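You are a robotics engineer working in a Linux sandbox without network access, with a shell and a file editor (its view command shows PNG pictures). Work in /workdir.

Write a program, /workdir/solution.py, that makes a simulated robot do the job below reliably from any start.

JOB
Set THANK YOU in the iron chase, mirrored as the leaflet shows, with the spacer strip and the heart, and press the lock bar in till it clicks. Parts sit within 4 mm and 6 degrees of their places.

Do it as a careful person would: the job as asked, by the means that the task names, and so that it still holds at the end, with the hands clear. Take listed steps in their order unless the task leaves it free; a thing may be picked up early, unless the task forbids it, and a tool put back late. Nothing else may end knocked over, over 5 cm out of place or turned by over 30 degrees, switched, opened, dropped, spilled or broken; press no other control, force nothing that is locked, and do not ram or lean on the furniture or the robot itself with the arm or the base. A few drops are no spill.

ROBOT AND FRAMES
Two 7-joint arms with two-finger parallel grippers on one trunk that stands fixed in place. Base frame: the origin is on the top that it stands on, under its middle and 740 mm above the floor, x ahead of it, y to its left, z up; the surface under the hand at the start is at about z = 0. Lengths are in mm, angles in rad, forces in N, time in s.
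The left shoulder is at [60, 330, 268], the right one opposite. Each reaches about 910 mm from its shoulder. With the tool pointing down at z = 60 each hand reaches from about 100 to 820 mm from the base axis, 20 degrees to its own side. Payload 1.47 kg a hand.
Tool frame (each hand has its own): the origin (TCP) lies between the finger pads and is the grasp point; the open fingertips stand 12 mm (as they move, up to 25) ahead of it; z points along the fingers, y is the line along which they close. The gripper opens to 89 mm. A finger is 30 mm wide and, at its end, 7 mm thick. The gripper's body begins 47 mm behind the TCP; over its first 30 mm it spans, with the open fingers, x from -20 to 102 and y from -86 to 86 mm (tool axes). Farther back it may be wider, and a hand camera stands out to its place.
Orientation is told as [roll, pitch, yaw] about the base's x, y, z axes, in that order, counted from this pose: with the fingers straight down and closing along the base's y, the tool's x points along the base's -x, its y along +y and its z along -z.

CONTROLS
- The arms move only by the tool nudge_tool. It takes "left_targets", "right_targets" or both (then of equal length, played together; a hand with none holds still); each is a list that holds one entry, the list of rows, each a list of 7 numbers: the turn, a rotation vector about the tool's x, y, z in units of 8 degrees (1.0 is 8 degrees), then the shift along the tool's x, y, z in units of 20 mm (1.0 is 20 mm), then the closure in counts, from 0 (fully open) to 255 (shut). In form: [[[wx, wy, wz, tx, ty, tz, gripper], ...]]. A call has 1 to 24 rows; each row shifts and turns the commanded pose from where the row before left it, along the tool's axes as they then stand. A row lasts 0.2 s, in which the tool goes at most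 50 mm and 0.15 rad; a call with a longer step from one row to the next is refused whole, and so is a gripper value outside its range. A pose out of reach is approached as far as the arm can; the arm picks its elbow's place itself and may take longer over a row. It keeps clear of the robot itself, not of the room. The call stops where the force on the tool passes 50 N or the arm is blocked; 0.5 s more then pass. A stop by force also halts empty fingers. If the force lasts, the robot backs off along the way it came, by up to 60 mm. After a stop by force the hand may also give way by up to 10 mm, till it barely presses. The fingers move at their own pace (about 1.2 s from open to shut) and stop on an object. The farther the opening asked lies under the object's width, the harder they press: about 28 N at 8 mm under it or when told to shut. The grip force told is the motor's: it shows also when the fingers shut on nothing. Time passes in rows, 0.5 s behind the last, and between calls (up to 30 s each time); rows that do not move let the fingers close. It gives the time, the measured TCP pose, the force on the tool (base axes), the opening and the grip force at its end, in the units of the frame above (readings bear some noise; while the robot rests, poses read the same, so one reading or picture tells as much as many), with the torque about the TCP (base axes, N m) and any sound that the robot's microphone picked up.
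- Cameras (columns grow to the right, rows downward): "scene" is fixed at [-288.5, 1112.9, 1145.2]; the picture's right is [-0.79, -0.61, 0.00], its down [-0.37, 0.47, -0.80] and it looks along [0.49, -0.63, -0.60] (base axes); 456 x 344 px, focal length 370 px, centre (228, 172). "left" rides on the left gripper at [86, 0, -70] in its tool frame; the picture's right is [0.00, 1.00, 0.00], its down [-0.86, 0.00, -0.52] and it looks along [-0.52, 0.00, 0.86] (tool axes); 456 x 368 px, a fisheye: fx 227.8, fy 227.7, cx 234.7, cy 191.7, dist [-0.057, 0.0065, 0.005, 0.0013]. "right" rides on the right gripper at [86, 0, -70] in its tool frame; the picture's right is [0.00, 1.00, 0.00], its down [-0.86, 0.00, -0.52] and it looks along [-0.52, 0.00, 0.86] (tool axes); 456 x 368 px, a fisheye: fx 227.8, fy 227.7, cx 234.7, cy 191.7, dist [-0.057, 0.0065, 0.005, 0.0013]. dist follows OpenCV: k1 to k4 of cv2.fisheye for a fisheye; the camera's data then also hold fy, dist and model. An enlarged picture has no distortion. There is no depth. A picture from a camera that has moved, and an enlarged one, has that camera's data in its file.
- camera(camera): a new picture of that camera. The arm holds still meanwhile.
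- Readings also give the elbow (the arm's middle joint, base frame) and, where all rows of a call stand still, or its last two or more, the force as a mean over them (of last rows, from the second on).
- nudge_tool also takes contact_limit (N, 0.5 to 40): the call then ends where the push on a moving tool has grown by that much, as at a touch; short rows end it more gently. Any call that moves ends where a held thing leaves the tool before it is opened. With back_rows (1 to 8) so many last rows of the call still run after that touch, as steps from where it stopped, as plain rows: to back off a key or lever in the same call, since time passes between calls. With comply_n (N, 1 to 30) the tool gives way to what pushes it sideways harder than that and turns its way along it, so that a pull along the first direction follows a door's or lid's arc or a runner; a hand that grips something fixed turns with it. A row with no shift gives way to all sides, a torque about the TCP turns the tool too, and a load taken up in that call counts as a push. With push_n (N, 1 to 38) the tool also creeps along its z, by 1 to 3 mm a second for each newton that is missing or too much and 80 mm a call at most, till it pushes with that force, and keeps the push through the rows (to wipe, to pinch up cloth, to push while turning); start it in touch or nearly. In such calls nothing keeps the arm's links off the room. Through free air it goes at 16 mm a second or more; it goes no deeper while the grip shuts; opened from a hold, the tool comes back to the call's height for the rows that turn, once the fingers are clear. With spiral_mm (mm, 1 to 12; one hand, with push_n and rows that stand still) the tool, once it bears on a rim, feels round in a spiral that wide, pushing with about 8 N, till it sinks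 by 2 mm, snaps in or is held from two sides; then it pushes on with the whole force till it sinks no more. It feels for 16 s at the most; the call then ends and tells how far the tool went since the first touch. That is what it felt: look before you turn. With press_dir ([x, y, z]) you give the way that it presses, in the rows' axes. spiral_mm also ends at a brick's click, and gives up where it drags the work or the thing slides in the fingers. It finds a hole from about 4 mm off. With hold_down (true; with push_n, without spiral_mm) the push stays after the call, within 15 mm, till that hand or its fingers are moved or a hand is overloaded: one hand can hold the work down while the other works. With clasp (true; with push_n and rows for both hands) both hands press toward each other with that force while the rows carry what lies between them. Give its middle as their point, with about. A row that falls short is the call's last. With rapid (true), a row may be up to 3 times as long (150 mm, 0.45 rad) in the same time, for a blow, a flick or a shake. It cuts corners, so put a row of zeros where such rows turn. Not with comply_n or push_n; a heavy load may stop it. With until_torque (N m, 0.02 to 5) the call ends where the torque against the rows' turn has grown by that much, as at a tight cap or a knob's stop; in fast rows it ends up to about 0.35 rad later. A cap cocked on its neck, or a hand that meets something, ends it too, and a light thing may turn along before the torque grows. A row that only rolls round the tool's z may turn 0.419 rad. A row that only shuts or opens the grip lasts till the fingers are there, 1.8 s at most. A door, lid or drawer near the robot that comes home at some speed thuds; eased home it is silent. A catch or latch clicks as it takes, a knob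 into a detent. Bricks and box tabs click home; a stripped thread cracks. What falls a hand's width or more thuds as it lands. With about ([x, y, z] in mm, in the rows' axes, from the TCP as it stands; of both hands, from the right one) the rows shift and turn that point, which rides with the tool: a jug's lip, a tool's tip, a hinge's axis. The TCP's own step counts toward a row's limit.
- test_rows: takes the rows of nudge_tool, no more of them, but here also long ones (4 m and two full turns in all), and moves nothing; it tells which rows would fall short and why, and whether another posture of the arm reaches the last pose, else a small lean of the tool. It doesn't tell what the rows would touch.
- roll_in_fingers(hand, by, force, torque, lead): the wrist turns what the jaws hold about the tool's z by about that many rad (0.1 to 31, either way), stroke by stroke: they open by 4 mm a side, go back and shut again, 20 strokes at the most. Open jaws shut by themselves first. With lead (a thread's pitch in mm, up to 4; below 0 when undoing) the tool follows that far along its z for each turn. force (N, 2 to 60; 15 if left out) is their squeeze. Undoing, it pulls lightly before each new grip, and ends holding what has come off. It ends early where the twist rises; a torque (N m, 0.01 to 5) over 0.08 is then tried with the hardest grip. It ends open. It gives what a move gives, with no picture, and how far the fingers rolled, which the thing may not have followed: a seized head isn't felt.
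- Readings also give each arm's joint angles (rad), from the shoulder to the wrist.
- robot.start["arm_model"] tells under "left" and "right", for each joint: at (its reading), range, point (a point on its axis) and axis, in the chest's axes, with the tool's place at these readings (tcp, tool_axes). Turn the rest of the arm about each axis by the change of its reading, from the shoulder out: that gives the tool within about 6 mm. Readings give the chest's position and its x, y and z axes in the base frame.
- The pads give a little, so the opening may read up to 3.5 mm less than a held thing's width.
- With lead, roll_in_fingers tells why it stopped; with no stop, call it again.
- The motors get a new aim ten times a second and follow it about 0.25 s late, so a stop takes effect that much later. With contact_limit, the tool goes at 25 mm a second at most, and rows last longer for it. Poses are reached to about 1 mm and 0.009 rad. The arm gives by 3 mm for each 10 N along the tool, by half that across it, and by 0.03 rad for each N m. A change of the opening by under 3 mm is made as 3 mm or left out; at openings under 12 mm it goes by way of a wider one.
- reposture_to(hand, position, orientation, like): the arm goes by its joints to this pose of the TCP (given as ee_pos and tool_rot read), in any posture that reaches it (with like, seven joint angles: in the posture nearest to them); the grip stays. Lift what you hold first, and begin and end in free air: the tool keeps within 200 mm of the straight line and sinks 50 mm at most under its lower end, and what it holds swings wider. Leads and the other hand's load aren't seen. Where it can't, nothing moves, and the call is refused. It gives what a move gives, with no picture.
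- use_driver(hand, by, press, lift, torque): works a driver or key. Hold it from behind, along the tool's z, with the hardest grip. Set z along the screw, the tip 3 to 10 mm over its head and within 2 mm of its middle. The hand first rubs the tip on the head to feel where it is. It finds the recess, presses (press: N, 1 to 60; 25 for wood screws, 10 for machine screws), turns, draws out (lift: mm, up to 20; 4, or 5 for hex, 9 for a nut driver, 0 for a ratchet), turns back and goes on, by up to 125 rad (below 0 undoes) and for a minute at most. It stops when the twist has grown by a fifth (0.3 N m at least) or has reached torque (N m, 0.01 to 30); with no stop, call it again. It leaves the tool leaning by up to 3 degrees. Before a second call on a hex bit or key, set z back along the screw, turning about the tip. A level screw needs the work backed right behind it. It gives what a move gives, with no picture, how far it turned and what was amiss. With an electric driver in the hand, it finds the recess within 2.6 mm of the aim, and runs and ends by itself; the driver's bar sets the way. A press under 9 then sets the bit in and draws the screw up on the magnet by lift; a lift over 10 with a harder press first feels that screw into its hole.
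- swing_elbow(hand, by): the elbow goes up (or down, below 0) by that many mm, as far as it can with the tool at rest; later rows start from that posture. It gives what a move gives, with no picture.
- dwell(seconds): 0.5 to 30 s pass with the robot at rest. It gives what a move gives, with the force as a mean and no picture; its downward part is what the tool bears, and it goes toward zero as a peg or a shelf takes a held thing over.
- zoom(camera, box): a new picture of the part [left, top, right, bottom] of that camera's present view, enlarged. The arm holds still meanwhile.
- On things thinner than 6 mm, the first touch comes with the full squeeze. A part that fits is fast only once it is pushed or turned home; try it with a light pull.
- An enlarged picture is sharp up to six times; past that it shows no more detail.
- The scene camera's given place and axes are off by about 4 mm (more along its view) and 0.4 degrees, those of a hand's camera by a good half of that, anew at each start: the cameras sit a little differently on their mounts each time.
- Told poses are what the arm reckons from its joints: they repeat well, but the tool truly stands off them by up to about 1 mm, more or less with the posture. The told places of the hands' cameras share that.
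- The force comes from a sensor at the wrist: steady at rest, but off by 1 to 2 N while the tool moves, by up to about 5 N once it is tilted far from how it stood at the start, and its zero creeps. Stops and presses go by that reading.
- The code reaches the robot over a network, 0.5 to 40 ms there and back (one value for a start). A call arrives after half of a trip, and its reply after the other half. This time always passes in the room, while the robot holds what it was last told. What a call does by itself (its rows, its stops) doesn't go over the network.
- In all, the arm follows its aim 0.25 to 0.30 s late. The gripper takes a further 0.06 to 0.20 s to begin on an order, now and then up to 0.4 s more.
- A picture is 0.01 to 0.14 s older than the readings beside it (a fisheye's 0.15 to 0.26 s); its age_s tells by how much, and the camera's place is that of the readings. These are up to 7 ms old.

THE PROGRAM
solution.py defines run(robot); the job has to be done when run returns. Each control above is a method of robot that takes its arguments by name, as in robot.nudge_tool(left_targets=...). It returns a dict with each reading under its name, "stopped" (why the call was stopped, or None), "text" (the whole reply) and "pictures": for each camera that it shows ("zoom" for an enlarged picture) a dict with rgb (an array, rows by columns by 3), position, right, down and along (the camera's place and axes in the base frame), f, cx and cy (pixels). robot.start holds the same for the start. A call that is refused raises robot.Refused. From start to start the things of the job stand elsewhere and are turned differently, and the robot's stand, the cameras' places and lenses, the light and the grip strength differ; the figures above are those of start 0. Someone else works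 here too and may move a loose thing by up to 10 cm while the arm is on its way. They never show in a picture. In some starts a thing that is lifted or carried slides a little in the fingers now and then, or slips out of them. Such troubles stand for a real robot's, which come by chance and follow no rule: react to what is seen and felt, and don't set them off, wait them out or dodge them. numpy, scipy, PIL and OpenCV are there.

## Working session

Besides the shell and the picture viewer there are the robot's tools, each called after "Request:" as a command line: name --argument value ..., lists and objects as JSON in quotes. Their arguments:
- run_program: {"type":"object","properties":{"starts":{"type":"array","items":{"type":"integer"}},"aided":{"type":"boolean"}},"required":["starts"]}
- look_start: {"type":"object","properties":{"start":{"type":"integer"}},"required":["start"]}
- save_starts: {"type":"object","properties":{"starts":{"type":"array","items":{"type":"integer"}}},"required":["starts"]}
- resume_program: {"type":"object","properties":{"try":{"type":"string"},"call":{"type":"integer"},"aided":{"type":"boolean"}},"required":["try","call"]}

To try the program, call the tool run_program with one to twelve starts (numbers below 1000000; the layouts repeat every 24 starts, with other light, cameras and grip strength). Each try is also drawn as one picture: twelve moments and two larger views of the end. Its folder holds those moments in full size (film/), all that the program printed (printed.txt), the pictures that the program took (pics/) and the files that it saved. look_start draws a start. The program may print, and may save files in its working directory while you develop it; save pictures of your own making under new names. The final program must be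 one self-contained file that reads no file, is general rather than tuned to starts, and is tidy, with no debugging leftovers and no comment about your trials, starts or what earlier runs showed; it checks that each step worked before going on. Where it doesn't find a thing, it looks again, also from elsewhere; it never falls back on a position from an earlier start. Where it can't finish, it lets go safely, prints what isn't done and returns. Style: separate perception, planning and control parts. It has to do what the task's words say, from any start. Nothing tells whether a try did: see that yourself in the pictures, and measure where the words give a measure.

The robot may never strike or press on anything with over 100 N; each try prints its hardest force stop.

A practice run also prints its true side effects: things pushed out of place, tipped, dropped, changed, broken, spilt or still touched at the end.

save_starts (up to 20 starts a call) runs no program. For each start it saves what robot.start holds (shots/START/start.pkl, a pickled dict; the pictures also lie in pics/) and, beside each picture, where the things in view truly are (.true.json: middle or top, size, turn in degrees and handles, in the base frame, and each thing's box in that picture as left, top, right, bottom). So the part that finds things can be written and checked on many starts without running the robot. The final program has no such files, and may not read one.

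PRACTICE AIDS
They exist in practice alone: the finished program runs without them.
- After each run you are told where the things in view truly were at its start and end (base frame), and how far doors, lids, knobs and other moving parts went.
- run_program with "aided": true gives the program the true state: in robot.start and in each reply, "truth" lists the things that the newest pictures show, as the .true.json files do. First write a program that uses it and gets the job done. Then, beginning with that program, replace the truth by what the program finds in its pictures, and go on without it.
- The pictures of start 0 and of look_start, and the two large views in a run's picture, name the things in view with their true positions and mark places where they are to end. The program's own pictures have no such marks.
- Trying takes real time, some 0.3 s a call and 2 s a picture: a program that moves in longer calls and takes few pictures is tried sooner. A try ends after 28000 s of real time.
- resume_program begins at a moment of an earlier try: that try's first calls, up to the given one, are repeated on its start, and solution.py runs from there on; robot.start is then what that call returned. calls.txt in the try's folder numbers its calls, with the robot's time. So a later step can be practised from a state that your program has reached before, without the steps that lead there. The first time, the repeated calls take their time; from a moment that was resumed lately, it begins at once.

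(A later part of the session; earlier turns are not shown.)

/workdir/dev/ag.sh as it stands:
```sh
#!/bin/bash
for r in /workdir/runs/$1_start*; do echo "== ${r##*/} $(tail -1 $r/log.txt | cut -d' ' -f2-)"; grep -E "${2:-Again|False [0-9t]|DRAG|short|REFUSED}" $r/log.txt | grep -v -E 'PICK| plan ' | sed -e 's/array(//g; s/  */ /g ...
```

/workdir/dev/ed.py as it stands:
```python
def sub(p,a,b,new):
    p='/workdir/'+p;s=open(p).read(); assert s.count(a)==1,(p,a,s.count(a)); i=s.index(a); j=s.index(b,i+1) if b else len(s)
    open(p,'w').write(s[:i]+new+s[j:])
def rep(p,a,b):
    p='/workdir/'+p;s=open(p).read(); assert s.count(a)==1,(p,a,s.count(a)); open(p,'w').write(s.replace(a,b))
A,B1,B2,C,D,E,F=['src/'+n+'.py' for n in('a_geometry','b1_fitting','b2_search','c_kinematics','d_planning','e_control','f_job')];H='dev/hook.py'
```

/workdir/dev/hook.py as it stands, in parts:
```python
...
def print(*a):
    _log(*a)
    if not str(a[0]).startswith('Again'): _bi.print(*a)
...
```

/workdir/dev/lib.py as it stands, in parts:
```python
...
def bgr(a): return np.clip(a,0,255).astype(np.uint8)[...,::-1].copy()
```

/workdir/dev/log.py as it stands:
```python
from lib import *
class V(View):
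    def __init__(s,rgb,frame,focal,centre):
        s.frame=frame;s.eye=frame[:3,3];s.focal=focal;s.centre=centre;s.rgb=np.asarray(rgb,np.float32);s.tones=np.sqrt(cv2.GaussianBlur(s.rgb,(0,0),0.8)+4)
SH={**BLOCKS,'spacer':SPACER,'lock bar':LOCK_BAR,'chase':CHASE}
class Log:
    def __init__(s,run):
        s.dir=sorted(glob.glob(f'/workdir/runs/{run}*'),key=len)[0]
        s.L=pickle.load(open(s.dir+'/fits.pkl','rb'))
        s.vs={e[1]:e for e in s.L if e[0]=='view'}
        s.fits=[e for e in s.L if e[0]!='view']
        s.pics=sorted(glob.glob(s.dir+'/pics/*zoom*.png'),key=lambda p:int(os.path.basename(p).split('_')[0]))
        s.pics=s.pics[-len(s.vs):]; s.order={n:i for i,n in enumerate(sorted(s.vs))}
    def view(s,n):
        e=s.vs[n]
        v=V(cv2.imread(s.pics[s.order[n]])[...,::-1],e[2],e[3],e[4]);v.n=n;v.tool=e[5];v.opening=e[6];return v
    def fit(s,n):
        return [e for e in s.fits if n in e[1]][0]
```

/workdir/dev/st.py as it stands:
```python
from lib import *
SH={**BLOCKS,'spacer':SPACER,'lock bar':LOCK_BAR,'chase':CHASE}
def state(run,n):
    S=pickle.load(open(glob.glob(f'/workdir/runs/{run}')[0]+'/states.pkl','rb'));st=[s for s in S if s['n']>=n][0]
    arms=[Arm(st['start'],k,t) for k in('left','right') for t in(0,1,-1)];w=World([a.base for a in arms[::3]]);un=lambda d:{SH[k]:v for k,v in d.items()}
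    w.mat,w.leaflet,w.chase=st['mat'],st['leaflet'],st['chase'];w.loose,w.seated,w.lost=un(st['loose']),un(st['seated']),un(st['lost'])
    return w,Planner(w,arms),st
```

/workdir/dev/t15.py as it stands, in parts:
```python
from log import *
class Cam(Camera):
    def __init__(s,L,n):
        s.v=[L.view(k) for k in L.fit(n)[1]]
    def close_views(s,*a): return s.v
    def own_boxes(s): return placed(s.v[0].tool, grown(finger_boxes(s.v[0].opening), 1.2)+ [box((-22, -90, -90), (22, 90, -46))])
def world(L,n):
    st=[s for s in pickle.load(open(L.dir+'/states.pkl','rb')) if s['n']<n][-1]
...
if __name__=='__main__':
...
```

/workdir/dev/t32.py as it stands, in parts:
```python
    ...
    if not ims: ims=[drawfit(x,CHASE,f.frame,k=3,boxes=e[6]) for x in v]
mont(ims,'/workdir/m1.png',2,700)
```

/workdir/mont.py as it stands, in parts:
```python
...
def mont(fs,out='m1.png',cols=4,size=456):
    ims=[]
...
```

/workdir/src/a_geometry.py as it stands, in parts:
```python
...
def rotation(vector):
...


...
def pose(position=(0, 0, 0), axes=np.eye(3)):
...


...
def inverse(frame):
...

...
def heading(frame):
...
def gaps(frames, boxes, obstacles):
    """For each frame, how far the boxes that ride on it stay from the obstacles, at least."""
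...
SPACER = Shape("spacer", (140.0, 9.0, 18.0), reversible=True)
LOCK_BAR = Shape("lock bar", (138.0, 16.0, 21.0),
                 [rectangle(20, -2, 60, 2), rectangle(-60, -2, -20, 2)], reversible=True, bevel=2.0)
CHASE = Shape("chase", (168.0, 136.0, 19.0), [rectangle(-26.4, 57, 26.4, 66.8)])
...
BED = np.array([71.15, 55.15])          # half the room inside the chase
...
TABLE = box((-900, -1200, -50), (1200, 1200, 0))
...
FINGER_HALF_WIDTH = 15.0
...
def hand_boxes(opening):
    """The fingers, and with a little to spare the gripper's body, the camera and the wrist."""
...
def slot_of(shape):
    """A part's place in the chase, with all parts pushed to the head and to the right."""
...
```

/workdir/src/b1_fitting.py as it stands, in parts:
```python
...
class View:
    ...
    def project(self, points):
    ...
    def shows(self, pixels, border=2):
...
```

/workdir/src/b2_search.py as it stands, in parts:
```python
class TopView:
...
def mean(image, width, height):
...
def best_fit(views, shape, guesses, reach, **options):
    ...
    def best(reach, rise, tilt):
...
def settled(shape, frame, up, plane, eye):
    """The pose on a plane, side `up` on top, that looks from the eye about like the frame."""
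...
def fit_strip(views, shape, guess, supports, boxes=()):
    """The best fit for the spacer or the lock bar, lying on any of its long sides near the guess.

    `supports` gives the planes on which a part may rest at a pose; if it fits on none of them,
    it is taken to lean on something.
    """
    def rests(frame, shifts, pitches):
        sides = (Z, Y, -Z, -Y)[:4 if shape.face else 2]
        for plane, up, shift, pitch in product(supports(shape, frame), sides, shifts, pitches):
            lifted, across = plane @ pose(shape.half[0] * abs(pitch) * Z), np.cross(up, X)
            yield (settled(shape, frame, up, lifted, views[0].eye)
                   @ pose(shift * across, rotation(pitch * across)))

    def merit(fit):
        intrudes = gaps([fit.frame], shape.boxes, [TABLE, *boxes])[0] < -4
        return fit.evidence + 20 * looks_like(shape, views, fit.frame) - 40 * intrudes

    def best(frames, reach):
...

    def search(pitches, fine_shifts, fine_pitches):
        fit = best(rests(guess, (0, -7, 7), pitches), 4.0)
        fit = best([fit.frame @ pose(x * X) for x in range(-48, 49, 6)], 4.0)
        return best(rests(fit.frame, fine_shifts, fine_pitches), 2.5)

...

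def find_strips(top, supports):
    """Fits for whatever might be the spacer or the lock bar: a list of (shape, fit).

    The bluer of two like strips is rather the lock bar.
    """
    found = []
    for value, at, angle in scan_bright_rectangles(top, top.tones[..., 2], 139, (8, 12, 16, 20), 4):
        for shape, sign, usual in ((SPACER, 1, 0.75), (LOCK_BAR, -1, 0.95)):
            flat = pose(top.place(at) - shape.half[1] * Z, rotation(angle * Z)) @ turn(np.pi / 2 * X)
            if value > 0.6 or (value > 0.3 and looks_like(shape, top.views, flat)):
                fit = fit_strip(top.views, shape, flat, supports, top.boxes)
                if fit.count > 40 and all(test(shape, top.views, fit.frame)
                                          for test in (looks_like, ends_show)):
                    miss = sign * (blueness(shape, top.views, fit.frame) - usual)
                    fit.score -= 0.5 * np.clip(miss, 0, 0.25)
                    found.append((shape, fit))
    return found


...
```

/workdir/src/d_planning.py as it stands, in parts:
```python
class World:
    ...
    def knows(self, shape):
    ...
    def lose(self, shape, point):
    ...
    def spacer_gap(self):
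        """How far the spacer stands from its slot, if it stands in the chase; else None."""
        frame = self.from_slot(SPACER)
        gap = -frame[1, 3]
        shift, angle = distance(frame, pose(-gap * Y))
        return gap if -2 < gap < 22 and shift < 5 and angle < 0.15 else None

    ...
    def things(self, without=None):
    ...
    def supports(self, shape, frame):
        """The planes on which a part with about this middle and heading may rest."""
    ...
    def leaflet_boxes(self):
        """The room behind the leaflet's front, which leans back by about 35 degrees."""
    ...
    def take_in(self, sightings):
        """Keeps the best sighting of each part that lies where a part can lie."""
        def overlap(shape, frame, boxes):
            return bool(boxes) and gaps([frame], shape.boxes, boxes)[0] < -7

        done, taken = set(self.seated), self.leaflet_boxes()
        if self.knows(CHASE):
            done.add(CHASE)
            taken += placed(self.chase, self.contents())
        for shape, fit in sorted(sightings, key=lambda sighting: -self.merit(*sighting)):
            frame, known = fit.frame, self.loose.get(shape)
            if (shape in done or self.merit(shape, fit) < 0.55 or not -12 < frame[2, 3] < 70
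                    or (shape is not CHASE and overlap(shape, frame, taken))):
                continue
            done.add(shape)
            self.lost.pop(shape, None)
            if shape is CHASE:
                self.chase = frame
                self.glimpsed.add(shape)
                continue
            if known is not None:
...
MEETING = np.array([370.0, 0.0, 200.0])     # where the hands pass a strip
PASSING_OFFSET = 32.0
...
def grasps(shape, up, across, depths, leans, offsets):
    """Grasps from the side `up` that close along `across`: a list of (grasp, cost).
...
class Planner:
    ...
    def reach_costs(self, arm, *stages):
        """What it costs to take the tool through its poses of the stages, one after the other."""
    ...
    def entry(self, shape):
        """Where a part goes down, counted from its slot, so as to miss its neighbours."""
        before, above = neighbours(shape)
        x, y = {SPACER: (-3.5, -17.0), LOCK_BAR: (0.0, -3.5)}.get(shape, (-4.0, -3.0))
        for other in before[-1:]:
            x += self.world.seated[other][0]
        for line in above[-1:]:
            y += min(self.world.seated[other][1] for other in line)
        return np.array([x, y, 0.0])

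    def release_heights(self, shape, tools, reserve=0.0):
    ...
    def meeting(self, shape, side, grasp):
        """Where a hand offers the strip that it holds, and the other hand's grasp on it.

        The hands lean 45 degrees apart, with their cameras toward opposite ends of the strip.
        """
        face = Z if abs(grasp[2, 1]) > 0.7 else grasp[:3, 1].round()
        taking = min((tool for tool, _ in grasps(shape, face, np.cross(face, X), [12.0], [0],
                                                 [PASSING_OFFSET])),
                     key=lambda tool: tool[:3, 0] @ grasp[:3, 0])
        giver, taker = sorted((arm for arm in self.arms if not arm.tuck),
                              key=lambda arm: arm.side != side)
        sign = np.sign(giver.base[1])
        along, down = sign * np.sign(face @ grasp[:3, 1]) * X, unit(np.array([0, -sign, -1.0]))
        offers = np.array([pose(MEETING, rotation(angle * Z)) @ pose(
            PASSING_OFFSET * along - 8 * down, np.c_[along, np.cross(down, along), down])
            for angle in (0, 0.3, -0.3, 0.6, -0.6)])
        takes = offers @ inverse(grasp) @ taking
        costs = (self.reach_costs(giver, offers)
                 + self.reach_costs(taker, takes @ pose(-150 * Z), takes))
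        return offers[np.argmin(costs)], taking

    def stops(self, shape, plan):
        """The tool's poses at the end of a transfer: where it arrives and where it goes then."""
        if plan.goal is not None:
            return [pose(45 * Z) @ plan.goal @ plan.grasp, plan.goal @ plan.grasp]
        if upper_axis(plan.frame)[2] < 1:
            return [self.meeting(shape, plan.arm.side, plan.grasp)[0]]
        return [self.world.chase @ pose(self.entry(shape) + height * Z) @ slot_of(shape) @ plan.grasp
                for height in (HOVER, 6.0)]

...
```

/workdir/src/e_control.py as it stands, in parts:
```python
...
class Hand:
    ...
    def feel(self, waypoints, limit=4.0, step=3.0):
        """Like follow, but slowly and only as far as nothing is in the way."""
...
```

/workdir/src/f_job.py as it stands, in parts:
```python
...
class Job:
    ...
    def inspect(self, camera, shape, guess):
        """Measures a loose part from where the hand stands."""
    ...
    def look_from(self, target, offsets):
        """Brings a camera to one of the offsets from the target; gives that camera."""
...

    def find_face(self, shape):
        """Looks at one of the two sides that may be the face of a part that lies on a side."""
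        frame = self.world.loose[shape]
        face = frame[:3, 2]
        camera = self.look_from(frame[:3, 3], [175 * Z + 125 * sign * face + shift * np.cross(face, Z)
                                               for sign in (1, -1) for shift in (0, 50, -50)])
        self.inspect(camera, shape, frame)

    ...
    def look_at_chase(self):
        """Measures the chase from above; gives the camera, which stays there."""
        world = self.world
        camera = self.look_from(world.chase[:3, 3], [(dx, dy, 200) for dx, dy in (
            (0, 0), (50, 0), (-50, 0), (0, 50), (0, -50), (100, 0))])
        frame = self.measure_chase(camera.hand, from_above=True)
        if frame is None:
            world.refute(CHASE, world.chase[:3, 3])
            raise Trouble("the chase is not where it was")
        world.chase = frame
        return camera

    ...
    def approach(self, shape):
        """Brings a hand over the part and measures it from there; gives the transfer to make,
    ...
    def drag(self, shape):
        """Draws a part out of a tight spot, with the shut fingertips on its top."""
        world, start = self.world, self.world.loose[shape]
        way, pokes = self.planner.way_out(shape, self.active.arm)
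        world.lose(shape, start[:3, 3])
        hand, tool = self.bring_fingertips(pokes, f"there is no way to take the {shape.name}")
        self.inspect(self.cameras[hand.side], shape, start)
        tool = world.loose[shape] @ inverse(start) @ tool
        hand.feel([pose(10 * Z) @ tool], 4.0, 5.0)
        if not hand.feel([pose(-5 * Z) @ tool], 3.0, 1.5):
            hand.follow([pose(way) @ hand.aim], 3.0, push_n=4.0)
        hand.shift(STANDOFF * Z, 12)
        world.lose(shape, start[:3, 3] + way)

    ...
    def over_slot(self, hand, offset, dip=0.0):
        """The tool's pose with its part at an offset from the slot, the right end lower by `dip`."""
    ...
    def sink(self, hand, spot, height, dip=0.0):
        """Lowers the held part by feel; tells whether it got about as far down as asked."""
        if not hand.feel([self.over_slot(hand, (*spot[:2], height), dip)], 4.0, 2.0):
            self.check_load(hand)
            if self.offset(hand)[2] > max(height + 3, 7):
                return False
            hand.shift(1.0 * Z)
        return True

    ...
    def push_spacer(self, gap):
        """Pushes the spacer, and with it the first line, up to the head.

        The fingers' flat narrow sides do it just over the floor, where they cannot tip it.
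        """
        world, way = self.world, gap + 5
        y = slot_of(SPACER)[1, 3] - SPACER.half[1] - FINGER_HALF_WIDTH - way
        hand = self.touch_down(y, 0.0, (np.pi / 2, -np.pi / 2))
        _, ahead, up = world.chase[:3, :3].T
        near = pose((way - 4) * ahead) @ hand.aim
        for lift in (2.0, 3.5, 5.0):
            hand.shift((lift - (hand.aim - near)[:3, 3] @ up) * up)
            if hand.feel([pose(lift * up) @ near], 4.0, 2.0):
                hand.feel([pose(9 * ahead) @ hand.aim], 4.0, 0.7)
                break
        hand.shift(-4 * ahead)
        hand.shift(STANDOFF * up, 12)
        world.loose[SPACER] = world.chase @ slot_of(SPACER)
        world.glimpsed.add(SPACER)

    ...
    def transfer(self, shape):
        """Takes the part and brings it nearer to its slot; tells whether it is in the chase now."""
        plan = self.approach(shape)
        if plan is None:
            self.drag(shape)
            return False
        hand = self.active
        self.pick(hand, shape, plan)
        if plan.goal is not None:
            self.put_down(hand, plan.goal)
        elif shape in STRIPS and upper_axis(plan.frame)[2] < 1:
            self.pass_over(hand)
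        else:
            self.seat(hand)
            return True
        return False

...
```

```bash
cd /workdir; dev/ag.sh 025 'Again|measure .* False|DRAG|REFUSED' 110 12; grep -m1 -A40 "STATE lock bar" runs/025_start100/log.txt | grep -vE "sink|slide|STATE" | sed 's/vs guess.*//'| cut -c1-170
```

```text
== 025_start100 1354s real 1866 cpu 593
#277 462s Again: the Y slipped out.
#297 504s Again: the fingers missed the Y.
#484 793s Again: the lock bar slipped out.
#549 879s DRAG lock bar [30. 0.31 0. ] 90
#555 903s measure lock bar False 0.72 (264.1,9.1,42.3 y0.3 T160.2) true(521,183,12.0 y89 T119) vs guess [27.66
#555 903s Again: the lock bar is not where it was.
#568 910s DRAG lock bar None 0
#568 910s Again: there is no way to take the lock bar.
#577 934s DRAG lock bar None 0
#577 934s Again: there is no way to take the lock bar.
== 025_start111 1055s real 1304 cpu 165
#439 697s Again: the lock bar slipped out.
#518 822s Again: the lock bar slipped out.
#617 971s Again: the lock bar does not go in.
== 025_start113 962s real 1141 cpu 159
#166 274s DRAG K None 0
#166 274s Again: there is no way to take the K.
#358 606s Again: the arm does not get there.
#364 615s Again: the arm does not get there.
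== 025_start114 915s real 1109 cpu 129
#254 431s Again: the arm does not get there.
#263 442s Again: the arm does not get there.
#445 720s Again: the lock bar slipped out.
== 025_start116 927s real 1095 cpu 128
#81 161s Again: the fingers missed the H.
#132 236s Again: the arm does not get there.
== 025_start117 954s real 1148 cpu 114
#45 103s Again: the arm does not get there.
#49 106s Again: the arm does not get there.
#136 222s Again: no camera gets near enough.
#394 624s Again: the O has slid too far in the fingers.
== 025_start118 838s real 1015 cpu 103
== 025_start119 1044s real 1281 cpu 168
#45 122s measure T False 0.31 (362.8,199.5,17.5 y0.1 T0.1) true(424,120,18.4 y-13 T0) vs guess [5.17 8.70 5.11
#45 122s Again: the T is not where it was.
#153 287s Again: the arm does not get there.
#159 298s Again: the arm does not get there.
#259 438s Again: the spacer does not lie flat in its slot.
#269 452s Again: the fingers missed the spacer.
#308 502s Again: the spacer does not lie flat in its slot.
#471 776s measure lock bar True 0.88 (431.6,482.9,16.0 y109.4 T90.0) true(433,484,16.0 y109 T90) 
#471 776s  plan lock bar left 0 2.0 False
#476 782s measure lock bar True 0.80 (432.3,484.3,16.0 y109.5 T90.0) true(433,484,16.0 y109 T90) 
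#477 782s PICK lock bar left open 35.0 tuck 0 grasp [-32.   20.6   0. ] [-1.  0.  0.] goal False
#484 793s   ! nudge_ heard: thud stopped in row 13 (left hand): the held thing left the tool; the commanded pose is now the measured one [0.0, 0.2, 0.8]
#484 793s   short left [173.06   0.5 ] [437. 125. 166.] [ 1.6 -0.7 -1.2  2.6 -1.3  0.6 -0.7] [0.  0.2 0.8]
#484 793s Again: the lock bar slipped out.
#492 802s world [529.  34. 455.] chase (235.1,98.2,16.3 y-89.5 T0.8) missing ['lock bar'] off []
#494 805s mount left [1.11 -0.65 5.70 r[-0.1  0.   0.2]]
#508 836s mount left [1.11 -0.65 5.70 r[-0.1  0.   0.2]]
#521 854s mount right [-2.97 -0.42 1.39 r[-0.  -0.1  0.1]]
#541 879s mount right [-2.97 -0.42 1.39 r[-0.  -0.1  0.1]]
#549 879s world [529.  34. 455.] chase (235.1,98.2,16.3 y-89.5 T0.8) missing [] off [('lock bar', '(236.4,16.4,18.5 y0.6 T180.0)', 'true(521,183,12.0 y89 T119)')]
#549 879s  plan lock bar right 0 11.8 (400.0,0.0,18.5 y135.0 T180.0)
#549 879s DRAG lock bar [30.    0.31  0.  ] 90
#555 903s measure lock bar False 0.72 (264.1,9.1,42.3 y0.3 T160.2) true(521,183,12.0 y89 T119) 
#555 903s Again: the lock bar is not where it was.
#568 910s world [529.  34. 455.] chase (235.1,98.2,16.3 y-89.5 T0.8) missing [] off [('lock bar', '(188.6,95.6,20.7 y90.5 T179.2)', 'true(521,183,12.0 y89 T119)')]
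#568 910s DRAG lock bar None 0
#568 910s Again: there is no way to take the lock bar.
#577 934s world [529.  34. 455.] chase (235.1,98.2,16.3 y-89.5 T0.8) missing [] off [('lock bar', '(189.0,101.5,20.7 y90.5 T179.2)', 'true(521,183,12.0 y89 T119)')]
#577 934s DRAG lock bar None 0
#577 934s Again: there is no way to take the lock bar.
#586 950s world [529.  34. 455.] chase (235.1,98.2,16.3 y-89.5 T0.8) missing [] off [('lock bar', '(188.8,101.7,20.6 y90.6 T179.2)', 'true(521,183,12.0 y89 T119)')]
#586 950s DRAG lock bar None 0
#586 950s Again: there is no way to take the lock bar.
#598 964s world [529.  34. 455.] chase (235.1,98.2,16.3 y-89.5 T0.8) missing [] off [('lock bar', '(188.9,101.5,20.6 y90.5 T179.2)', 'true(521,183,12.0 y89 T119)')]
#598 964s DRAG lock bar None 0
#598 964s Again: there is no way to take the lock bar.
#608 985s world [529.  34. 455.] chase (235.1,98.2,16.3 y-89.5 T0.8) missing [] off [('lock bar', '(187.9,99.9,20.6 y90.5 T179.2)', 'true(521,183,12.0 y89 T119)')]
#608 985s DRAG lock bar None 0
#608 985s Again: there is no way to take the lock bar.
#615 1004s world [529.  34. 455.] chase (235.1,98.2,16.3 y-89.5 T0.8) missing [] off [('lock bar', '(189.0,100.1,20.7 y90.6 T179.2)', 'true(521,183,12.0 y89 T119)')]
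```

```bash
cd /workdir/dev; cat > t33.py <<'E'
from log import *
L=Log(sys.argv[1]);p=np.array(eval(sys.argv[2]),float);ims=[]
for n in sorted(L.vs):
    if int(sys.argv[3])<=n<=int(sys.argv[4]):
        v=L.view(n);px=v.project(p)
        if v.shows(px,20) and len(ims)<4:
            im=bgr(v.rgb);cv2.putText(im,str(n),(5,25),0,0.8,(0,0,255),2);ims.append(im)
mont(ims,'/workdir/m1.png',4,400)
E
python3 t33.py 025_start100 "(521,183,12)" 485 520; cd ..; grep -B3 -A8 "DRAG K" runs/025_start113/log.txt | sed 's/vs guess.*//'| cut -c1-200; grep -m1 world runs/025_start113/log.txt | cut -c1-300
```

```text
#166 274s measure N True 0.88 (290.8,178.8,20.4 y-114.0 T0.4) true(289,177,22.4 y66 T0) 
#166 274s SEATED N misfit 0.19 [-0.92 -0.17 -1.21 r[-0.  -0.1 -1.2]]
#166 274s STATE K left [ 0.9 -0.6 -0.7  2.8 -0.2  0.9 -1.9]
#166 274s DRAG K None 0
#166 274s Again: there is no way to take the K.
#166 274s STATE K left [ 0.9 -0.6 -0.7  2.8 -0.2  0.9 -1.9]
#172 308s world [493. 161. 584.] chase (248.2,165.1,16.8 y-112.8 T0.5) missing [] off []
#172 308s  plan K left 0 2.7 False
#176 319s measure K True 0.96 (446.3,471.1,17.1 y-156.0 T0.0) true(446,472,18.4 y-156 T0) 
#177 319s PICK K left open 56.0 tuck 0 grasp [-1.2  0.  25.9] [-0.96  0.    0.3 ] goal False
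#184 330s held K 0.92 [-0.22 0.60 0.04 r[ 0.2 -0.3 -0.1]] w42.2
#186 330s chase hover 0.65 (247.1,162.1,16.8 y-113.0 T0.5) true(247,163,18.0 y-113 T0) [3.17 0.17 -0.04 r[ 0.  -0.  -0.2]]
#33 71s world [493. 161. 584.] chase (245.6,162.7,18.8 y-112.7 T1.2) missing [] off []
```

View /workdir/m1.png

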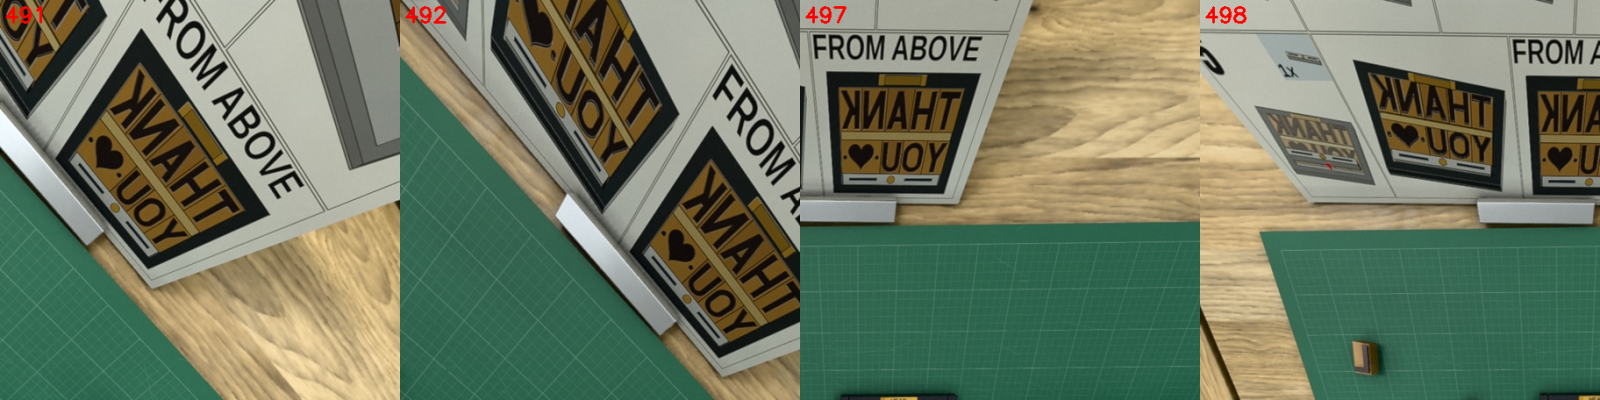

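```bash
cd /workdir; f(){ echo "== $1"; awk -v a=$2 -v b=$3 '{n=substr($1,2)+0} n>=a&&n<=b' runs/$1/log.txt | grep -vE "STATE|plan|world|reposture|TEST" | sed 's/vs guess.*//; s/array(//g; s/  */ /g; s/ [0-9]*s / /'| cut -c1-${4:-135}; }; f 025_start119 235 325; f 025_start116 74 90; f 025_start100 288 305; f 025_start111 590 617
```

```text
== 025_start119
#241 held spacer 0.95 [1.24 0.66 1.21 r[-0.1 1.2 0.3]] w9.2
#243 chase hover 0.78 (218.1,57.6,17.3 y22.9 T0.5) true(219,58,18.0 y23 T0) [-0.97 -0.36 -0.09 r[ 0. 0. -0.2]]
#245 sink True to 15.0 False ([ -3.6, -21.7, 15.6]), [ 1., -0., -0.]))
#246 slide touch True ([ 1. , -21.6, 15.8]), [-0., -1., -0.]))
#249 sink True to 0.3 False ([ 0.2, -22.3, 3.7]), [ 1., -0., -0.]))
#249 release spacer [0.18 -22.29 3.72 r[-0. 0.9 0.1]] F [ 0.7 -0.5 -0.1]
#257 chase above 0.88 (218.4,58.5,16.9 y23.0 T0.5) true(219,58,18.0 y23 T0) [0.63 0.69 -0.43 r[-0.1 -0.1 0.1]]
#259 measure spacer True 0.93 (224.1,45.2,20.5 y22.7 T0.5) true(225,45,21.0 y23 T0) 
#259 Again: the spacer does not lie flat in its slot.
#264 measure spacer True 0.96 (224.7,45.8,20.4 y22.8 T0.8) true(225,45,21.0 y23 T0) 
#265 PICK spacer left open 23.0 tuck 0 grasp [-0. 0. 22.5] [-1. 0. 0.] goal False
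#269 Again: the fingers missed the spacer.
#281 measure spacer True 0.90 (224.3,45.1,20.4 y22.8 T0.5) true(225,45,21.0 y23 T0) 
#282 PICK spacer left open 23.0 tuck 0 grasp [ 0. 0. 22.5] [1. 0. 0.] goal False
#291 held spacer 0.92 [-0.36 0.31 1.22 r[-0. 0.7 0.1]] w8.8
#293 chase hover 0.80 (218.2,58.0,16.7 y22.9 T0.5) true(219,58,18.0 y23 T0) [-0.41 -0.41 -0.20 r[ 0. 0. -0.1]]
#295 sink True to 15.0 False ([ -3.4, -22.6, 15.4]), [ 1., -0., -0.]))
#296 slide touch True ([ 1.6, -23.3, 15.1]), [ 0., -0., -0.]))
#299 sink True to 0.3 False ([ 1.1, -22.7, 2.5]), [ 1., -0., -0.]))
#299 release spacer [1.13 -22.70 2.48 r[-0.3 0.4 -0.1]] F [ 0.9 -0.3 -0.3]
#306 chase above 0.92 (218.0,58.0,16.7 y23.0 T0.4) true(219,58,18.0 y23 T0) [-0.10 0.13 -0.00 r[0.1 0.2 0.1]]
#308 measure spacer True 0.90 (224.6,45.4,20.2 y22.8 T0.4) true(225,45,21.0 y23 T0) 
#308 Again: the spacer does not lie flat in its slot.
#313 measure spacer True 0.90 (224.6,45.0,20.2 y22.8 T0.3) true(225,45,21.0 y23 T0) 
#314 PICK spacer left open 23.0 tuck 0 grasp [ 0. 0. 22.5] [1. 0. 0.] goal False
#323 held spacer 0.92 [-0.22 0.21 1.47 r[-0. 0.2 0.1]] w8.8
#325 chase hover 0.82 (218.2,57.8,16.6 y22.9 T0.4) true(219,58,18.0 y23 T0) [0.05 -0.27 -0.14 r[ 0. 0. -0.1]]
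== 025_start116
#75 measure H True 0.96 (374.3,-109.5,18.6 y97.6 T0.1) true(375,-110,18.4 y98 T0) 
#76 PICK H left open 56.0 tuck 0 grasp [-5. 0. 25.2] [-1. 0. 0.] goal False
#81 Again: the fingers missed the H.
== 025_start100
#291 measure Y True 0.97 (348.1,193.7,17.7 y-126.8 T0.1) true(347,193,18.4 y-127 T0) 
#292 PICK Y left open 56.0 tuck 0 grasp [ 0. 0. 25.2] [1. 0. 0.] goal False
#297 Again: the fingers missed the Y.
== 025_start111
#590 sink True to 17.0 False ([-0. , -4.9, 17.7]), [-1., -1., -1.]))
#591 slide touch True ([ 0.1, 2.1, 18.6]), [-1., -1., -0.]))
#593 sink False to 9.8 True ([-0.4, 1. , 17.5]), [-1., -1., -1.]))
#597 held lock bar 0.94 [-0.12 -0.08 0.26 r[ 0. 0.1 -0.1]] w15.5
#599 chase hover 0.76 (183.1,96.6,17.0 y1.5 T0.1) true(180,98,18.0 y2 T0) [0.05 -0.07 0.07 r[ 0. -0. -0.]]
#601 sink True to 17.0 False ([-0.1, -5.3, 17.1]), [-1., -1., -2.]))
#602 slide touch True ([-0.2, 1.2, 17.7]), [-1., -1., -0.]))
#604 sink False to 9.8 True ([-0.3, -0.1, 13.5]), [-1., -2., -2.]))
#608 held lock bar 0.94 [-0.13 0.03 -0.18 r[ 0. -0.1 -0.1]] w15.5
#610 chase hover 0.76 (182.9,96.8,17.0 y1.5 T0.1) true(180,98,18.0 y2 T0) [-0.16 0.20 -0.04 r[-0. -0. -0.]]
#612 sink True to 17.0 False ([ 0.3, -4.8, 17.2]), [-1., -0., -1.]))
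#613 slide touch True ([ 0.1, 1.4, 17.9]), [-1., -1., -0.]))
#615 sink False to 9.8 True ([ 0.5, -0.1, 13.3]), [-1., -3., -2.]))
#617 Again: the lock bar does not go in.
```

```bash
cd /workdir; sed -n '75,82p' runs/025_start116/calls.txt | tr '\n' ';'; echo; sed -n '291,298p' runs/025_start100/calls.txt| tr '\n' ';'; echo; sed -n '264,270p' runs/025_start119/calls.txt| tr '\n' ';'; echo; awk '{n=substr($1,2)+0} n>=76&&n<=100' runs/025_start116/log.txt | cut -c1-180; grep SEATED runs/025_start119/log.txt | head -5;  grep SEATED runs/025_start111/log.txt | tail -22 | head -11; grep -E "^#(58[0-9]|61[0-9]|6[2-7][0-9]) " runs/025_start111/log.txt | grep -E "chase|sink|slide|PICK|release|press" | cut -c1-150
```

```text
75 152.4 s zoom;76 152.5 s test_rows;77 154.2 s nudge_tool;78 156.2 s nudge_tool;79 157.8 s nudge_tool;80 159.3 s nudge_tool;81 160.9 s nudge_tool;82 162.3 s nudge_tool;
291 495.9 s zoom;292 496.0 s test_rows;293 497.7 s nudge_tool;294 499.5 s nudge_tool;295 501.0 s nudge_tool;296 502.5 s nudge_tool;297 504.0 s nudge_tool;298 505.7 s nudge_tool;
264 444.4 s zoom;265 445.1 s test_rows;266 446.5 s nudge_tool;267 448.2 s nudge_tool;268 450.3 s nudge_tool;269 451.9 s nudge_tool;270 453.6 s nudge_tool;
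#76 152s PICK H left open 56.0 tuck 0 grasp [-5.   0.  25.2] [-1.  0.  0.] goal False
#81 161s Again: the fingers missed the H.
#81 161s STATE H left [ 0.9  0.4  0.   1.9 -0.   0.8 -0.5]
#95 165s world [536.  78. 499.] chase (303.2,17.7,17.0 y-163.5 T0.8) missing [] off []
#95 165s  plan H left 0 0.9 False
#99 181s measure H True 0.97 (311.1,-124.1,18.6 y97.5 T0.1) true(312,-124,18.4 y98 T0) vs guess [-0.83 -0.73 0.37 r[-0.1 -0.2 -0.8]]
#100 181s PICK H left open 56.0 tuck 0 grasp [-5.   0.  25.2] [-1.  0.  0.] goal False
#85 183s SEATED T misfit 0.07 [-0.70 -0.19 0.45 r[ 0.2 -0.2 -0.1]]
#113 218s SEATED H misfit 0.48 [-4.07 -4.80 0.13 r[ 0.3 -0.1  1.4]]
#148 275s SEATED A misfit 0.12 [-0.76 -0.38 -0.77 r[0.4 0.  0.9]]
#186 332s SEATED N misfit 0.22 [-1.77 0.31 -1.45 r[1.2 0.2 0.6]]
#225 392s SEATED K misfit 0.17 [-1.73 0.07 -0.01 r[-0.4  0.2 -0.3]]
#389 629s SEATED heart misfit 0.14 [-0.61 0.06 0.88 r[-0.  -0.2 -0.2]]
#390 629s SEATED U misfit 0.05 [-0.19 -0.55 0.29 r[-0.  -0.1  0. ]]
#391 629s SEATED O misfit 0.17 [-0.76 -0.44 0.62 r[ 0.6  2.1 -0. ]]
#392 629s SEATED Y misfit 0.23 [0.34 -0.89 -1.51 r[-1.5 -1.3 -0.3]]
#394 629s SEATED spacer misfit 0.12 [0.12 -0.42 0.12 r[-0.  -0.  -0.1]]
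#395 629s SEATED K misfit 0.23 [-1.61 0.72 -1.49 r[ 1.   1.4 -0.3]]
#396 629s SEATED N misfit 0.11 [-0.43 0.22 -0.70 r[ 0.3 -0.6 -0.3]]
#397 629s SEATED A misfit 0.51 [-0.62 1.68 -2.26 r[6.1 1.8 0.1]]
#398 629s SEATED H misfit 0.04 [-0.29 0.08 -0.25 r[0.1 0.2 0. ]]
#399 629s SEATED T misfit 0.05 [-0.52 -0.23 0.32 r[ 0.  -0.1 -0.1]]
#661 1020s SEATED lock bar misfit 0.14 [-0.13 -1.37 0.01 r[ 0.   0.1 -0.2]]
#588 937s chase hover 0.75 (183.0,96.7,16.9 y1.5 T0.1) true(180,98,18.0 y2 T0) [1.03 -0.09 0.02 r[ 0.  -0.   0.1]]
#610 960s chase hover 0.76 (182.9,96.8,17.0 y1.5 T0.1) true(180,98,18.0 y2 T0) [-0.16 0.20 -0.04 r[-0. -0. -0.]]
#612 963s  sink True to 17.0 False (array([ 0.3, -4.8, 17.2]), array([-1., -0., -1.]))
#613 966s  slide touch True (array([ 0.1,  1.4, 17.9]), array([-1., -1., -0.]))
#615 969s  sink False to 9.8 True (array([ 0.5, -0.1, 13.3]), array([-1., -3., -2.]))
#623 980s release lock bar [189.86 -55.73 -4.19 r[-0.3 -0.2 -1.3]] F [-0.9  0.  -0.3]
#630 987s chase above 0.89 (182.3,97.9,16.4 y1.4 T0.7) true(180,98,18.0 y2 T0) [-0.55 1.12 -0.60 r[ 0.7 -0.2 -0.1]]
#636 992s PICK lock bar left open 30.0 tuck 0 grasp [ 0.   0.  28.1] [-1.  0.  0.] goal False
#647 1004s chase hover 0.77 (183.2,96.6,16.4 y1.4 T0.7) true(180,98,18.0 y2 T0) [0.84 -1.38 0.03 r[-0.   0.   0.1]]
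#649 1008s  sink True to 17.0 False (array([ 0.6, -4.6, 17.1]), array([-1., -1., -1.]))
#650 1010s  slide touch True (array([ 0.4, -0.2, 17.2]), array([-1., -2., -2.]))
#652 1013s  sink True to 10.8 False (array([ 0.8, -0.5, 11. ]), array([-1., -0., -0.]))
#652 1013s release lock bar [0.79 -0.53 11.04 r[-0.   0.3  0. ]] F [-0.9 -0.4 -0.4]
#659 1020s chase above 0.93 (182.7,97.3,16.3 y1.4 T0.4) true(180,98,18.0 y2 T0) [-0.45 0.76 -0.10 r[-0.7 -0.2 -0. ]]
#666 1026s chase hover 0.62 (182.9,96.6,16.5 y1.5 T0.4) true(180,98,18.0 y2 T0) [0.19 -0.69 0.18 r[0.  0.  0.1]]
#675 1039s press True [-1.1  5.6 23.4]
```

```bash
cd /workdir/dev; cat > t34.py <<'E'
from st import *
import lib
w,P,st=state('025_start100',470)
for side in ('left','right'):
  for sg in (1,-1):
    g=[t for t,_ in grasps(LOCK_BAR,Y,np.cross(Y,X),[12.0],[0],[PASSING_OFFSET])][sg>0]
    for z in (200,130,90,70):
        row=[]
        for x,y in product((300,340,380,420),(-120,0,120)):
            MEETING[:]=x,y,z
            offer,taking=P.meeting(LOCK_BAR,side,g)
            giver,taker=sorted((a for a in P.arms if not a.tuck),key=lambda a:a.side!=side)
            take=offer@inverse(g)@taking
            row.append((P.reach_costs(giver,offer[None])+P.reach_costs(taker,(take@pose(-150*Z))[None],take[None]))[0])
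        print(side,sg,z,np.round(row,1),'gap',min(gaps([offer],hand_boxes(55),[TABLE])[0],gaps([take],hand_boxes(55),[TABLE])[0]).round())
E
python3 t34.py; grep -n MEETING ../src/*.py | cut -c1-120
```

```text
left 1 200 [0.3 1.4 0.8 0.  0.3 1.1 0.  0.5 0.9 0.  0.5 0.3] gap 166.0
left 1 130 [0.  5.6 2.  0.  2.1 1.3 0.  2.4 0.2 0.  0.3 0. ] gap 96.0
left 1 90 [0.  6.2 2.  0.  3.3 1.1 0.  3.1 0.3 0.1 0.  0. ] gap 56.0
left 1 70 [0.  inf 3.7 0.  3.6 1.2 0.  3.2 0.4 0.3 0.  0.1] gap 36.0
left -1 200 [1.  0.8 3.4 1.8 0.1 2.  1.1 0.1 1.5 0.  0.8 0.5] gap 166.0
left -1 130 [0.4 1.5 inf 0.  0.4 4.3 0.2 1.6 0.8 0.  2.9 3. ] gap 96.0
left -1 90 [0.  1.3 inf 1.3 0.2 inf 0.2 1.2 0.8 0.  3.7 3.6] gap 56.0
left -1 70 [0.  0.9 inf 1.  0.  inf 0.2 0.8 1.  0.  4.1 3.8] gap 36.0
right 1 200 [3.4 0.8 1.  2.  0.1 1.8 1.5 0.1 0.8 0.5 0.8 0. ] gap 166.0
right 1 130 [inf 1.5 0.4 4.3 0.4 0.  0.8 1.6 0.2 3.1 2.8 0. ] gap 96.0
right 1 90 [inf 1.3 0.  inf 0.2 1.3 0.8 1.2 0.2 3.6 3.7 0. ] gap 56.0
right 1 70 [inf 0.9 0.  inf 0.  1.  1.  0.8 0.2 3.8 4.1 0. ] gap 36.0
right -1 200 [0.8 1.4 0.3 1.1 0.3 0.  0.9 0.5 0.  0.3 0.5 0. ] gap 166.0
right -1 130 [2.  5.6 0.  1.3 2.1 0.  0.2 2.4 0.  0.  0.3 0. ] gap 96.0
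right -1 90 [2.  6.2 0.  1.1 3.3 0.  0.3 3.1 0.  0.  0.  0.1] gap 56.0
right -1 70 [3.7 inf 0.  1.2 3.6 0.  0.4 3.2 0.  0.1 0.  0.3] gap 36.0
../src/d_planning.py:159:MEETING = np.array([370.0, 0.0, 200.0])     # where the hands pass a strip
../src/d_planning.py:379:        offers = np.array([pose(MEETING, rotation(angle * Z)) @ pose(
../src/f_job.py:133:        order = np.argsort(np.linalg.norm(points - world.lost.get(shape, MEETING), axis=1))
```

```bash
cd /workdir/dev; cat > e1.py <<'E'
from ed import *
# strips lying on other things
sub(B2,'''    def rests(frame, shifts, pitches):''','''    def merit(fit):''','''    def rests(frame, shifts, stances):
        sides = (Z, Y, -Z, -Y)[:4 if shape.face else 2]
        for plane, up, shift, (pitch, lift) in product(supports(shape, frame), sides, shifts,
                                                       stances):
            across = np.cross(up, X)
            yield (settled(shape, frame, up, plane @ pose(lift * Z), views[0].eye)
                   @ pose(shift * across, rotation(pitch * across)))

''')
sub(B2,'''    def search(pitches, fine_shifts''','''

def find_strips''','''    def search(stances, fine_shifts, fine_stances):
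        fit = best(rests(guess, (0, -7, 7), stances), 4.0)
        fit = best([fit.frame @ pose(x * X) for x in range(-48, 49, 6)], 4.0)
        return best(rests(fit.frame, fine_shifts, fine_stances), 2.5)

    level = search([(0, 0)], (0, -2.5, 2.5), [(0, 0)])
    if level.score > 0.7:
        return level
    slopes = [(pitch, shape.half[0] * abs(pitch)) for pitch in np.arange(-0.35, 0.4, 0.1)]
    propped = search([(0.2, 14), (-0.2, 14), (0, 21)], [0], slopes + [(0, 15), (0, 19), (0, 23)])
    propped = best_fit(views, shape, [propped.frame, guess], 2.5, boxes=boxes,
                       slack=(6, 6, 6, 0.1, 0.1, 0.1))
    return propped if propped.score > level.score + 0.15 else level
''')
rep(B2,"it is taken to lean on something.","it is taken to lie or lean on something.")
# meeting
rep(D,'''MEETING = np.array([370.0, 0.0, 200.0])     # where the hands pass a strip
''','''MEETINGS = np.array(list(product((300, 340, 380, 420), (-120, -60, 0, 60, 120), (85, 130, 200))))
''')
sub(D,'''        offers = np.array([pose(MEETING''','''    def stops(''','''        tool = pose(PASSING_OFFSET * along - 8 * down, np.c_[along, np.cross(down, along), down])
        offers = np.array([pose(point, rotation(angle * Z)) @ tool
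                           for point in MEETINGS for angle in (0, 0.3, -0.3, 0.6, -0.6)])
        frames = offers @ inverse(grasp)
        takes, fallen = frames @ taking, frames.copy()
        fallen[:, 2, 3] = 20
        obstacles = self.world.obstacles(MEETINGS.mean(0), shape)
        room = np.minimum(gaps(offers, hand_boxes(55), obstacles),
                          gaps(takes, hand_boxes(55), obstacles))
        room_below = gaps(fallen, shape.boxes, self.world.things(shape) + self.world.leaflet_boxes())
        costs = (self.reach_costs(giver, offers)
                 + self.reach_costs(taker, takes @ pose(-150 * Z), takes)
                 + 0.03 * frames[:, 2, 3] + 0.03 * np.clip(70 - room_below, 0, 70) + 100 * (room < 20))
        return offers[np.argmin(costs)], taking

''')
rep(D,'''        The hands lean 45 degrees apart, with their cameras toward opposite ends of the strip.
''','''        The hands lean 45 degrees apart, with their cameras toward opposite ends of the strip.
        They meet low over a free part of the mat, where a slip does least harm.
''')
rep(F,'world.lost.get(shape, MEETING)','world.lost.get(shape, MEETINGS.mean(0))')
# phantom bar
rep(D,'''        done, taken = set(self.seated), self.leaflet_boxes()
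''','''        def bare_floor(shape, frame):
            """The steel floor of the lock bar's empty slot looks much like the bar's back."""
            return (shape is LOCK_BAR and frame[2, 2] < 0.7 and self.knows(CHASE)
                    and all(abs(inverse(self.chase @ slot_of(shape)) @ frame)[:3, 3] < (20, 6, 9)))

        done, taken = set(self.seated), self.leaflet_boxes()
''')
rep(D,'''                    or (shape is not CHASE and overlap(shape, frame, taken))):''','''                    or bare_floor(shape, frame)
                    or (shape is not CHASE and overlap(shape, frame, taken))):''')
# spacer
rep(D,'return gap if -2 < gap < 22 and','return gap if -2 < gap < 26 and')
rep(D,'''        return np.array([x, y, 0.0])
''','''        return np.array([x, max(y, -21.0), 0.0])
''')
rep(F,'''        world, way = self.world, gap + 5
        y = slot_of(SPACER)[1, 3] - SPACER.half[1] - FINGER_HALF_WIDTH - way
''','''        world, touching = self.world, slot_of(SPACER)[1, 3] - SPACER.half[1] - FINGER_HALF_WIDTH
        y = max(touching - gap - 5, (touching - gap + FINGER_HALF_WIDTH - BED[1]) / 2)
''')
rep(F,'near = pose((way - 4) * ahead) @ hand.aim','near = pose((touching - y - 4) * ahead) @ hand.aim')
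rep(F,'''        if not hand.feel([self.over_slot(hand, (*spot[:2], height), dip)], 4.0, 2.0):''','''        limit = 8.0 if hand.part is LOCK_BAR else 4.0
        if not hand.feel([self.over_slot(hand, (*spot[:2], height), dip)], limit, 2.0):''')
# no way to take
rep(F,'''        plan = self.approach(shape)
        if plan is None:
            self.drag(shape)
''','''        plan = self.approach(shape)
        if plan is None:
            guess = self.world.loose[shape]
            self.inspect(self.look_down_at(guess[:3, 3]), shape, guess)
            plan = self.approach(shape)
        if plan is None:
            self.drag(shape)
''')
rep(F,'''        camera = self.look_from(world.chase[:3, 3], [(dx, dy, 200) for dx, dy in (
            (0, 0), (50, 0), (-50, 0), (0, 50), (0, -50), (100, 0))])
''','''        camera = self.look_down_at(world.chase[:3, 3])
''')
rep(F,'''    def find_face(self, shape):''','''    def look_down_at(self, target):
        return self.look_from(target, [(dx, dy, 200) for dx, dy in (
            (0, 0), (50, 0), (-50, 0), (0, 50), (0, -50), (100, 0), (-100, 0))])

    def find_face(self, shape):''')
rep(F,'''        world.lose(shape, start[:3, 3])
        hand, tool = self.bring''','''        (world.lose if pokes else world.refute)(shape, start[:3, 3])
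        hand, tool = self.bring''')
E
python3 e1.py; cat > t34.py <<'E'
from st import *
for run,n in (('025_start100',470),('025_start116',400),('025_start118',400),('025_start111',400)):
  w,P,st=state(run,n);o=[]
  for side in ('left','right'):
    for sg in (1,-1):
        g=[t for t,_ in grasps(LOCK_BAR,Y,np.cross(Y,X),[12.0],[0],[PASSING_OFFSET])][sg>0]
        t=time.time();offer,taking=P.meeting(LOCK_BAR,side,g);F=offer@inverse(g);o+=[F[:3,3].round(),round(np.degrees(heading(F)))]
  print(w.chase[:2,3].round(),*o,round(time.time()-t,1))
E
python3 t34.py; python3 t15.py 021_start50 586 610; awk '{n=substr($1,2)+0} n>=125&&n<=145' ../runs/025_start117/log.txt | cut -c1-190
```

```text
[235.  98.] [ 383. -128.   76.] 17 [ 425. -127.   76.] 34 [ 375. -113.   76.] -146 [ 415. -113.   76.] -146 0.2
[303.  16.] [ 305. -127.   76.] 34 [ 425. -127.   76.] 34 [385. 127.  76.] 146 [ 415. -113.   76.] -146 0.2
[300.  -9.] [415. 113.  76.] -34 [ 425. -127.   76.] 34 [385. 127.  76.] 146 [ 415. -113.   76.] -146 0.2
[182.  97.] [ 345. -127.   76.] 34 [ 425. -127.   76.] 34 [ 375. -113.   76.] -146 [ 415. -113.   76.] -146 0.2
586 lock bar 0.37 (331.6,61.9,16.0 y150.1 T90.0) -> (326.3,49.7,28.7 y150.3 T7.4) 3.6s
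610 lock bar 0.83 (326.9,50.1,28.1 y-29.6 T9.9) -> (327.2,49.6,27.3 y-29.7 T10.1) 3.4s
#127 222s   TEST right hand would fall short: row 2, 3, 4, 5, 6, 7, 8, 9, 10, 11, 12, 13, 14, 15, 16, 17, 18 (row 2: the arm would meet the other arm; short by 5.0 mm and 0.087 rad; another 
#128 222s   TEST right hand would fall short: row 2, 3, 4, 5, 6, 7, 8, 9, 10, 11, 12, 13, 14, 15, 16, 17, 18 (row 2: the arm would meet the other arm; short by 7.0 mm and 0.192 rad; another 
#129 222s   TEST right hand would fall short: row 2, 3, 4, 5, 6, 7, 8, 9, 10, 11, 12, 13, 14 (row 2: the arm would meet the other arm; short by 8.0 mm and 0.105 rad; another posture of the a
#130 222s   TEST right hand would fall short: row 2, 3, 4, 5, 6, 7, 8, 9, 10, 11, 12, 13, 14 (row 2: the arm would meet the other arm; short by 7.0 mm and 0.105 rad; another posture of the a
#131 222s   TEST right hand would fall short: row 2, 3, 4, 5, 6, 7, 8, 9, 10, 11, 12, 13, 14, 15, 16, 17, 18 (row 2: the arm would meet the other arm; short by 6.0 mm and 0.209 rad; no clear
#132 222s   TEST right hand would fall short: row 2, 3, 4, 5, 6, 7, 8 (row 2: the arm would meet the other arm; short by 12.0 mm and 0.14 rad; another posture of the arm reaches the last pos
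#133 222s   TEST right hand would fall short: row 2, 3, 4, 5, 6, 7, 8, 9, 10, 11, 12, 13, 14, 15, 16, 17, 18 (row 2: the arm would meet the other arm; short by 4.0 mm and 0.209 rad; no clear
#134 222s   TEST right hand would fall short: row 2, 3, 4, 5, 6, 7, 8, 9, 10, 11, 12, 13, 14 (row 2: the arm would meet the other arm; short by 5.0 mm and 0.105 rad; another posture of the a
#135 222s   TEST right hand would fall short: row 2, 3, 4, 5, 6, 7, 8, 9, 10, 11, 12, 13, 14, 15, 16, 17, 18 (row 2: the arm would meet the other arm; short by 5.0 mm and 0.209 rad; no clear
#136 222s   TEST right hand would fall short: row 2, 3, 4, 5, 6, 7, 8, 9, 10, 11, 12, 13, 14, 15, 16, 17, 18 (row 2: the arm would meet the other arm; short by 5.0 mm and 0.192 rad; another 
#136 222s Again: no camera gets near enough.
#136 222s STATE T right [ 0.2  1.2  1.4  2.  -1.5  1.  -2.4]
#137 222s   TEST right hand would fall short: row 2, 3, 4, 5, 6, 7, 8, 9, 10, 11, 12, 13, 14, 15, 16, 17, 18 (row 2: the arm would meet the other arm; short by 4.0 mm and 0.105 rad; no clear
#138 222s   TEST right hand would fall short: row 2, 3, 4, 5, 6, 7, 8, 9, 10, 11, 12, 13, 14, 15, 16, 17, 18 (row 2: the arm would meet the other arm; short by 3.0 mm and 0.087 rad; another 
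#139 222s   TEST right hand would fall short: row 2, 3, 4, 5, 6, 7, 8, 9, 10, 11, 12, 13, 14, 15, 16, 17, 18 (row 2: the arm would meet the other arm; short by 5.0 mm and 0.105 rad; no clear
#140 222s   TEST right hand would fall short: row 2, 3, 4, 5, 6, 7, 8, 9, 10, 11, 12, 13, 14, 15, 16, 17, 18 (row 2: the arm would meet the other arm; short by 6.0 mm and 0.192 rad; another 
#141 222s   TEST right hand would fall short: row 2, 3, 4, 5, 6, 7, 8, 9, 10, 11, 12, 13, 14, 15, 16, 17, 18 (row 2: the arm would meet the other arm; short by 4.0 mm and 0.087 rad; another 
#142 222s   TEST right hand would fall short: row 2, 3, 4, 5, 6, 7, 8, 9, 10, 11, 12, 13, 14, 15, 16, 17, 18 (row 2: the arm would meet the other arm; short by 9.0 mm and 0.192 rad; another 
#143 222s   TEST right hand would fall short: row 2, 3, 4, 5, 6, 7, 8, 9, 10, 11, 12, 13, 14 (row 2: the arm would meet the other arm; short by 8.0 mm and 0.122 rad; no clear posture reaches
#144 222s   TEST right hand would fall short: row 2, 3, 4, 5, 6, 7, 8, 9, 10, 11, 12, 13, 14 (row 2: the arm would meet the other arm; short by 9.0 mm and 0.105 rad; another posture of the a
```

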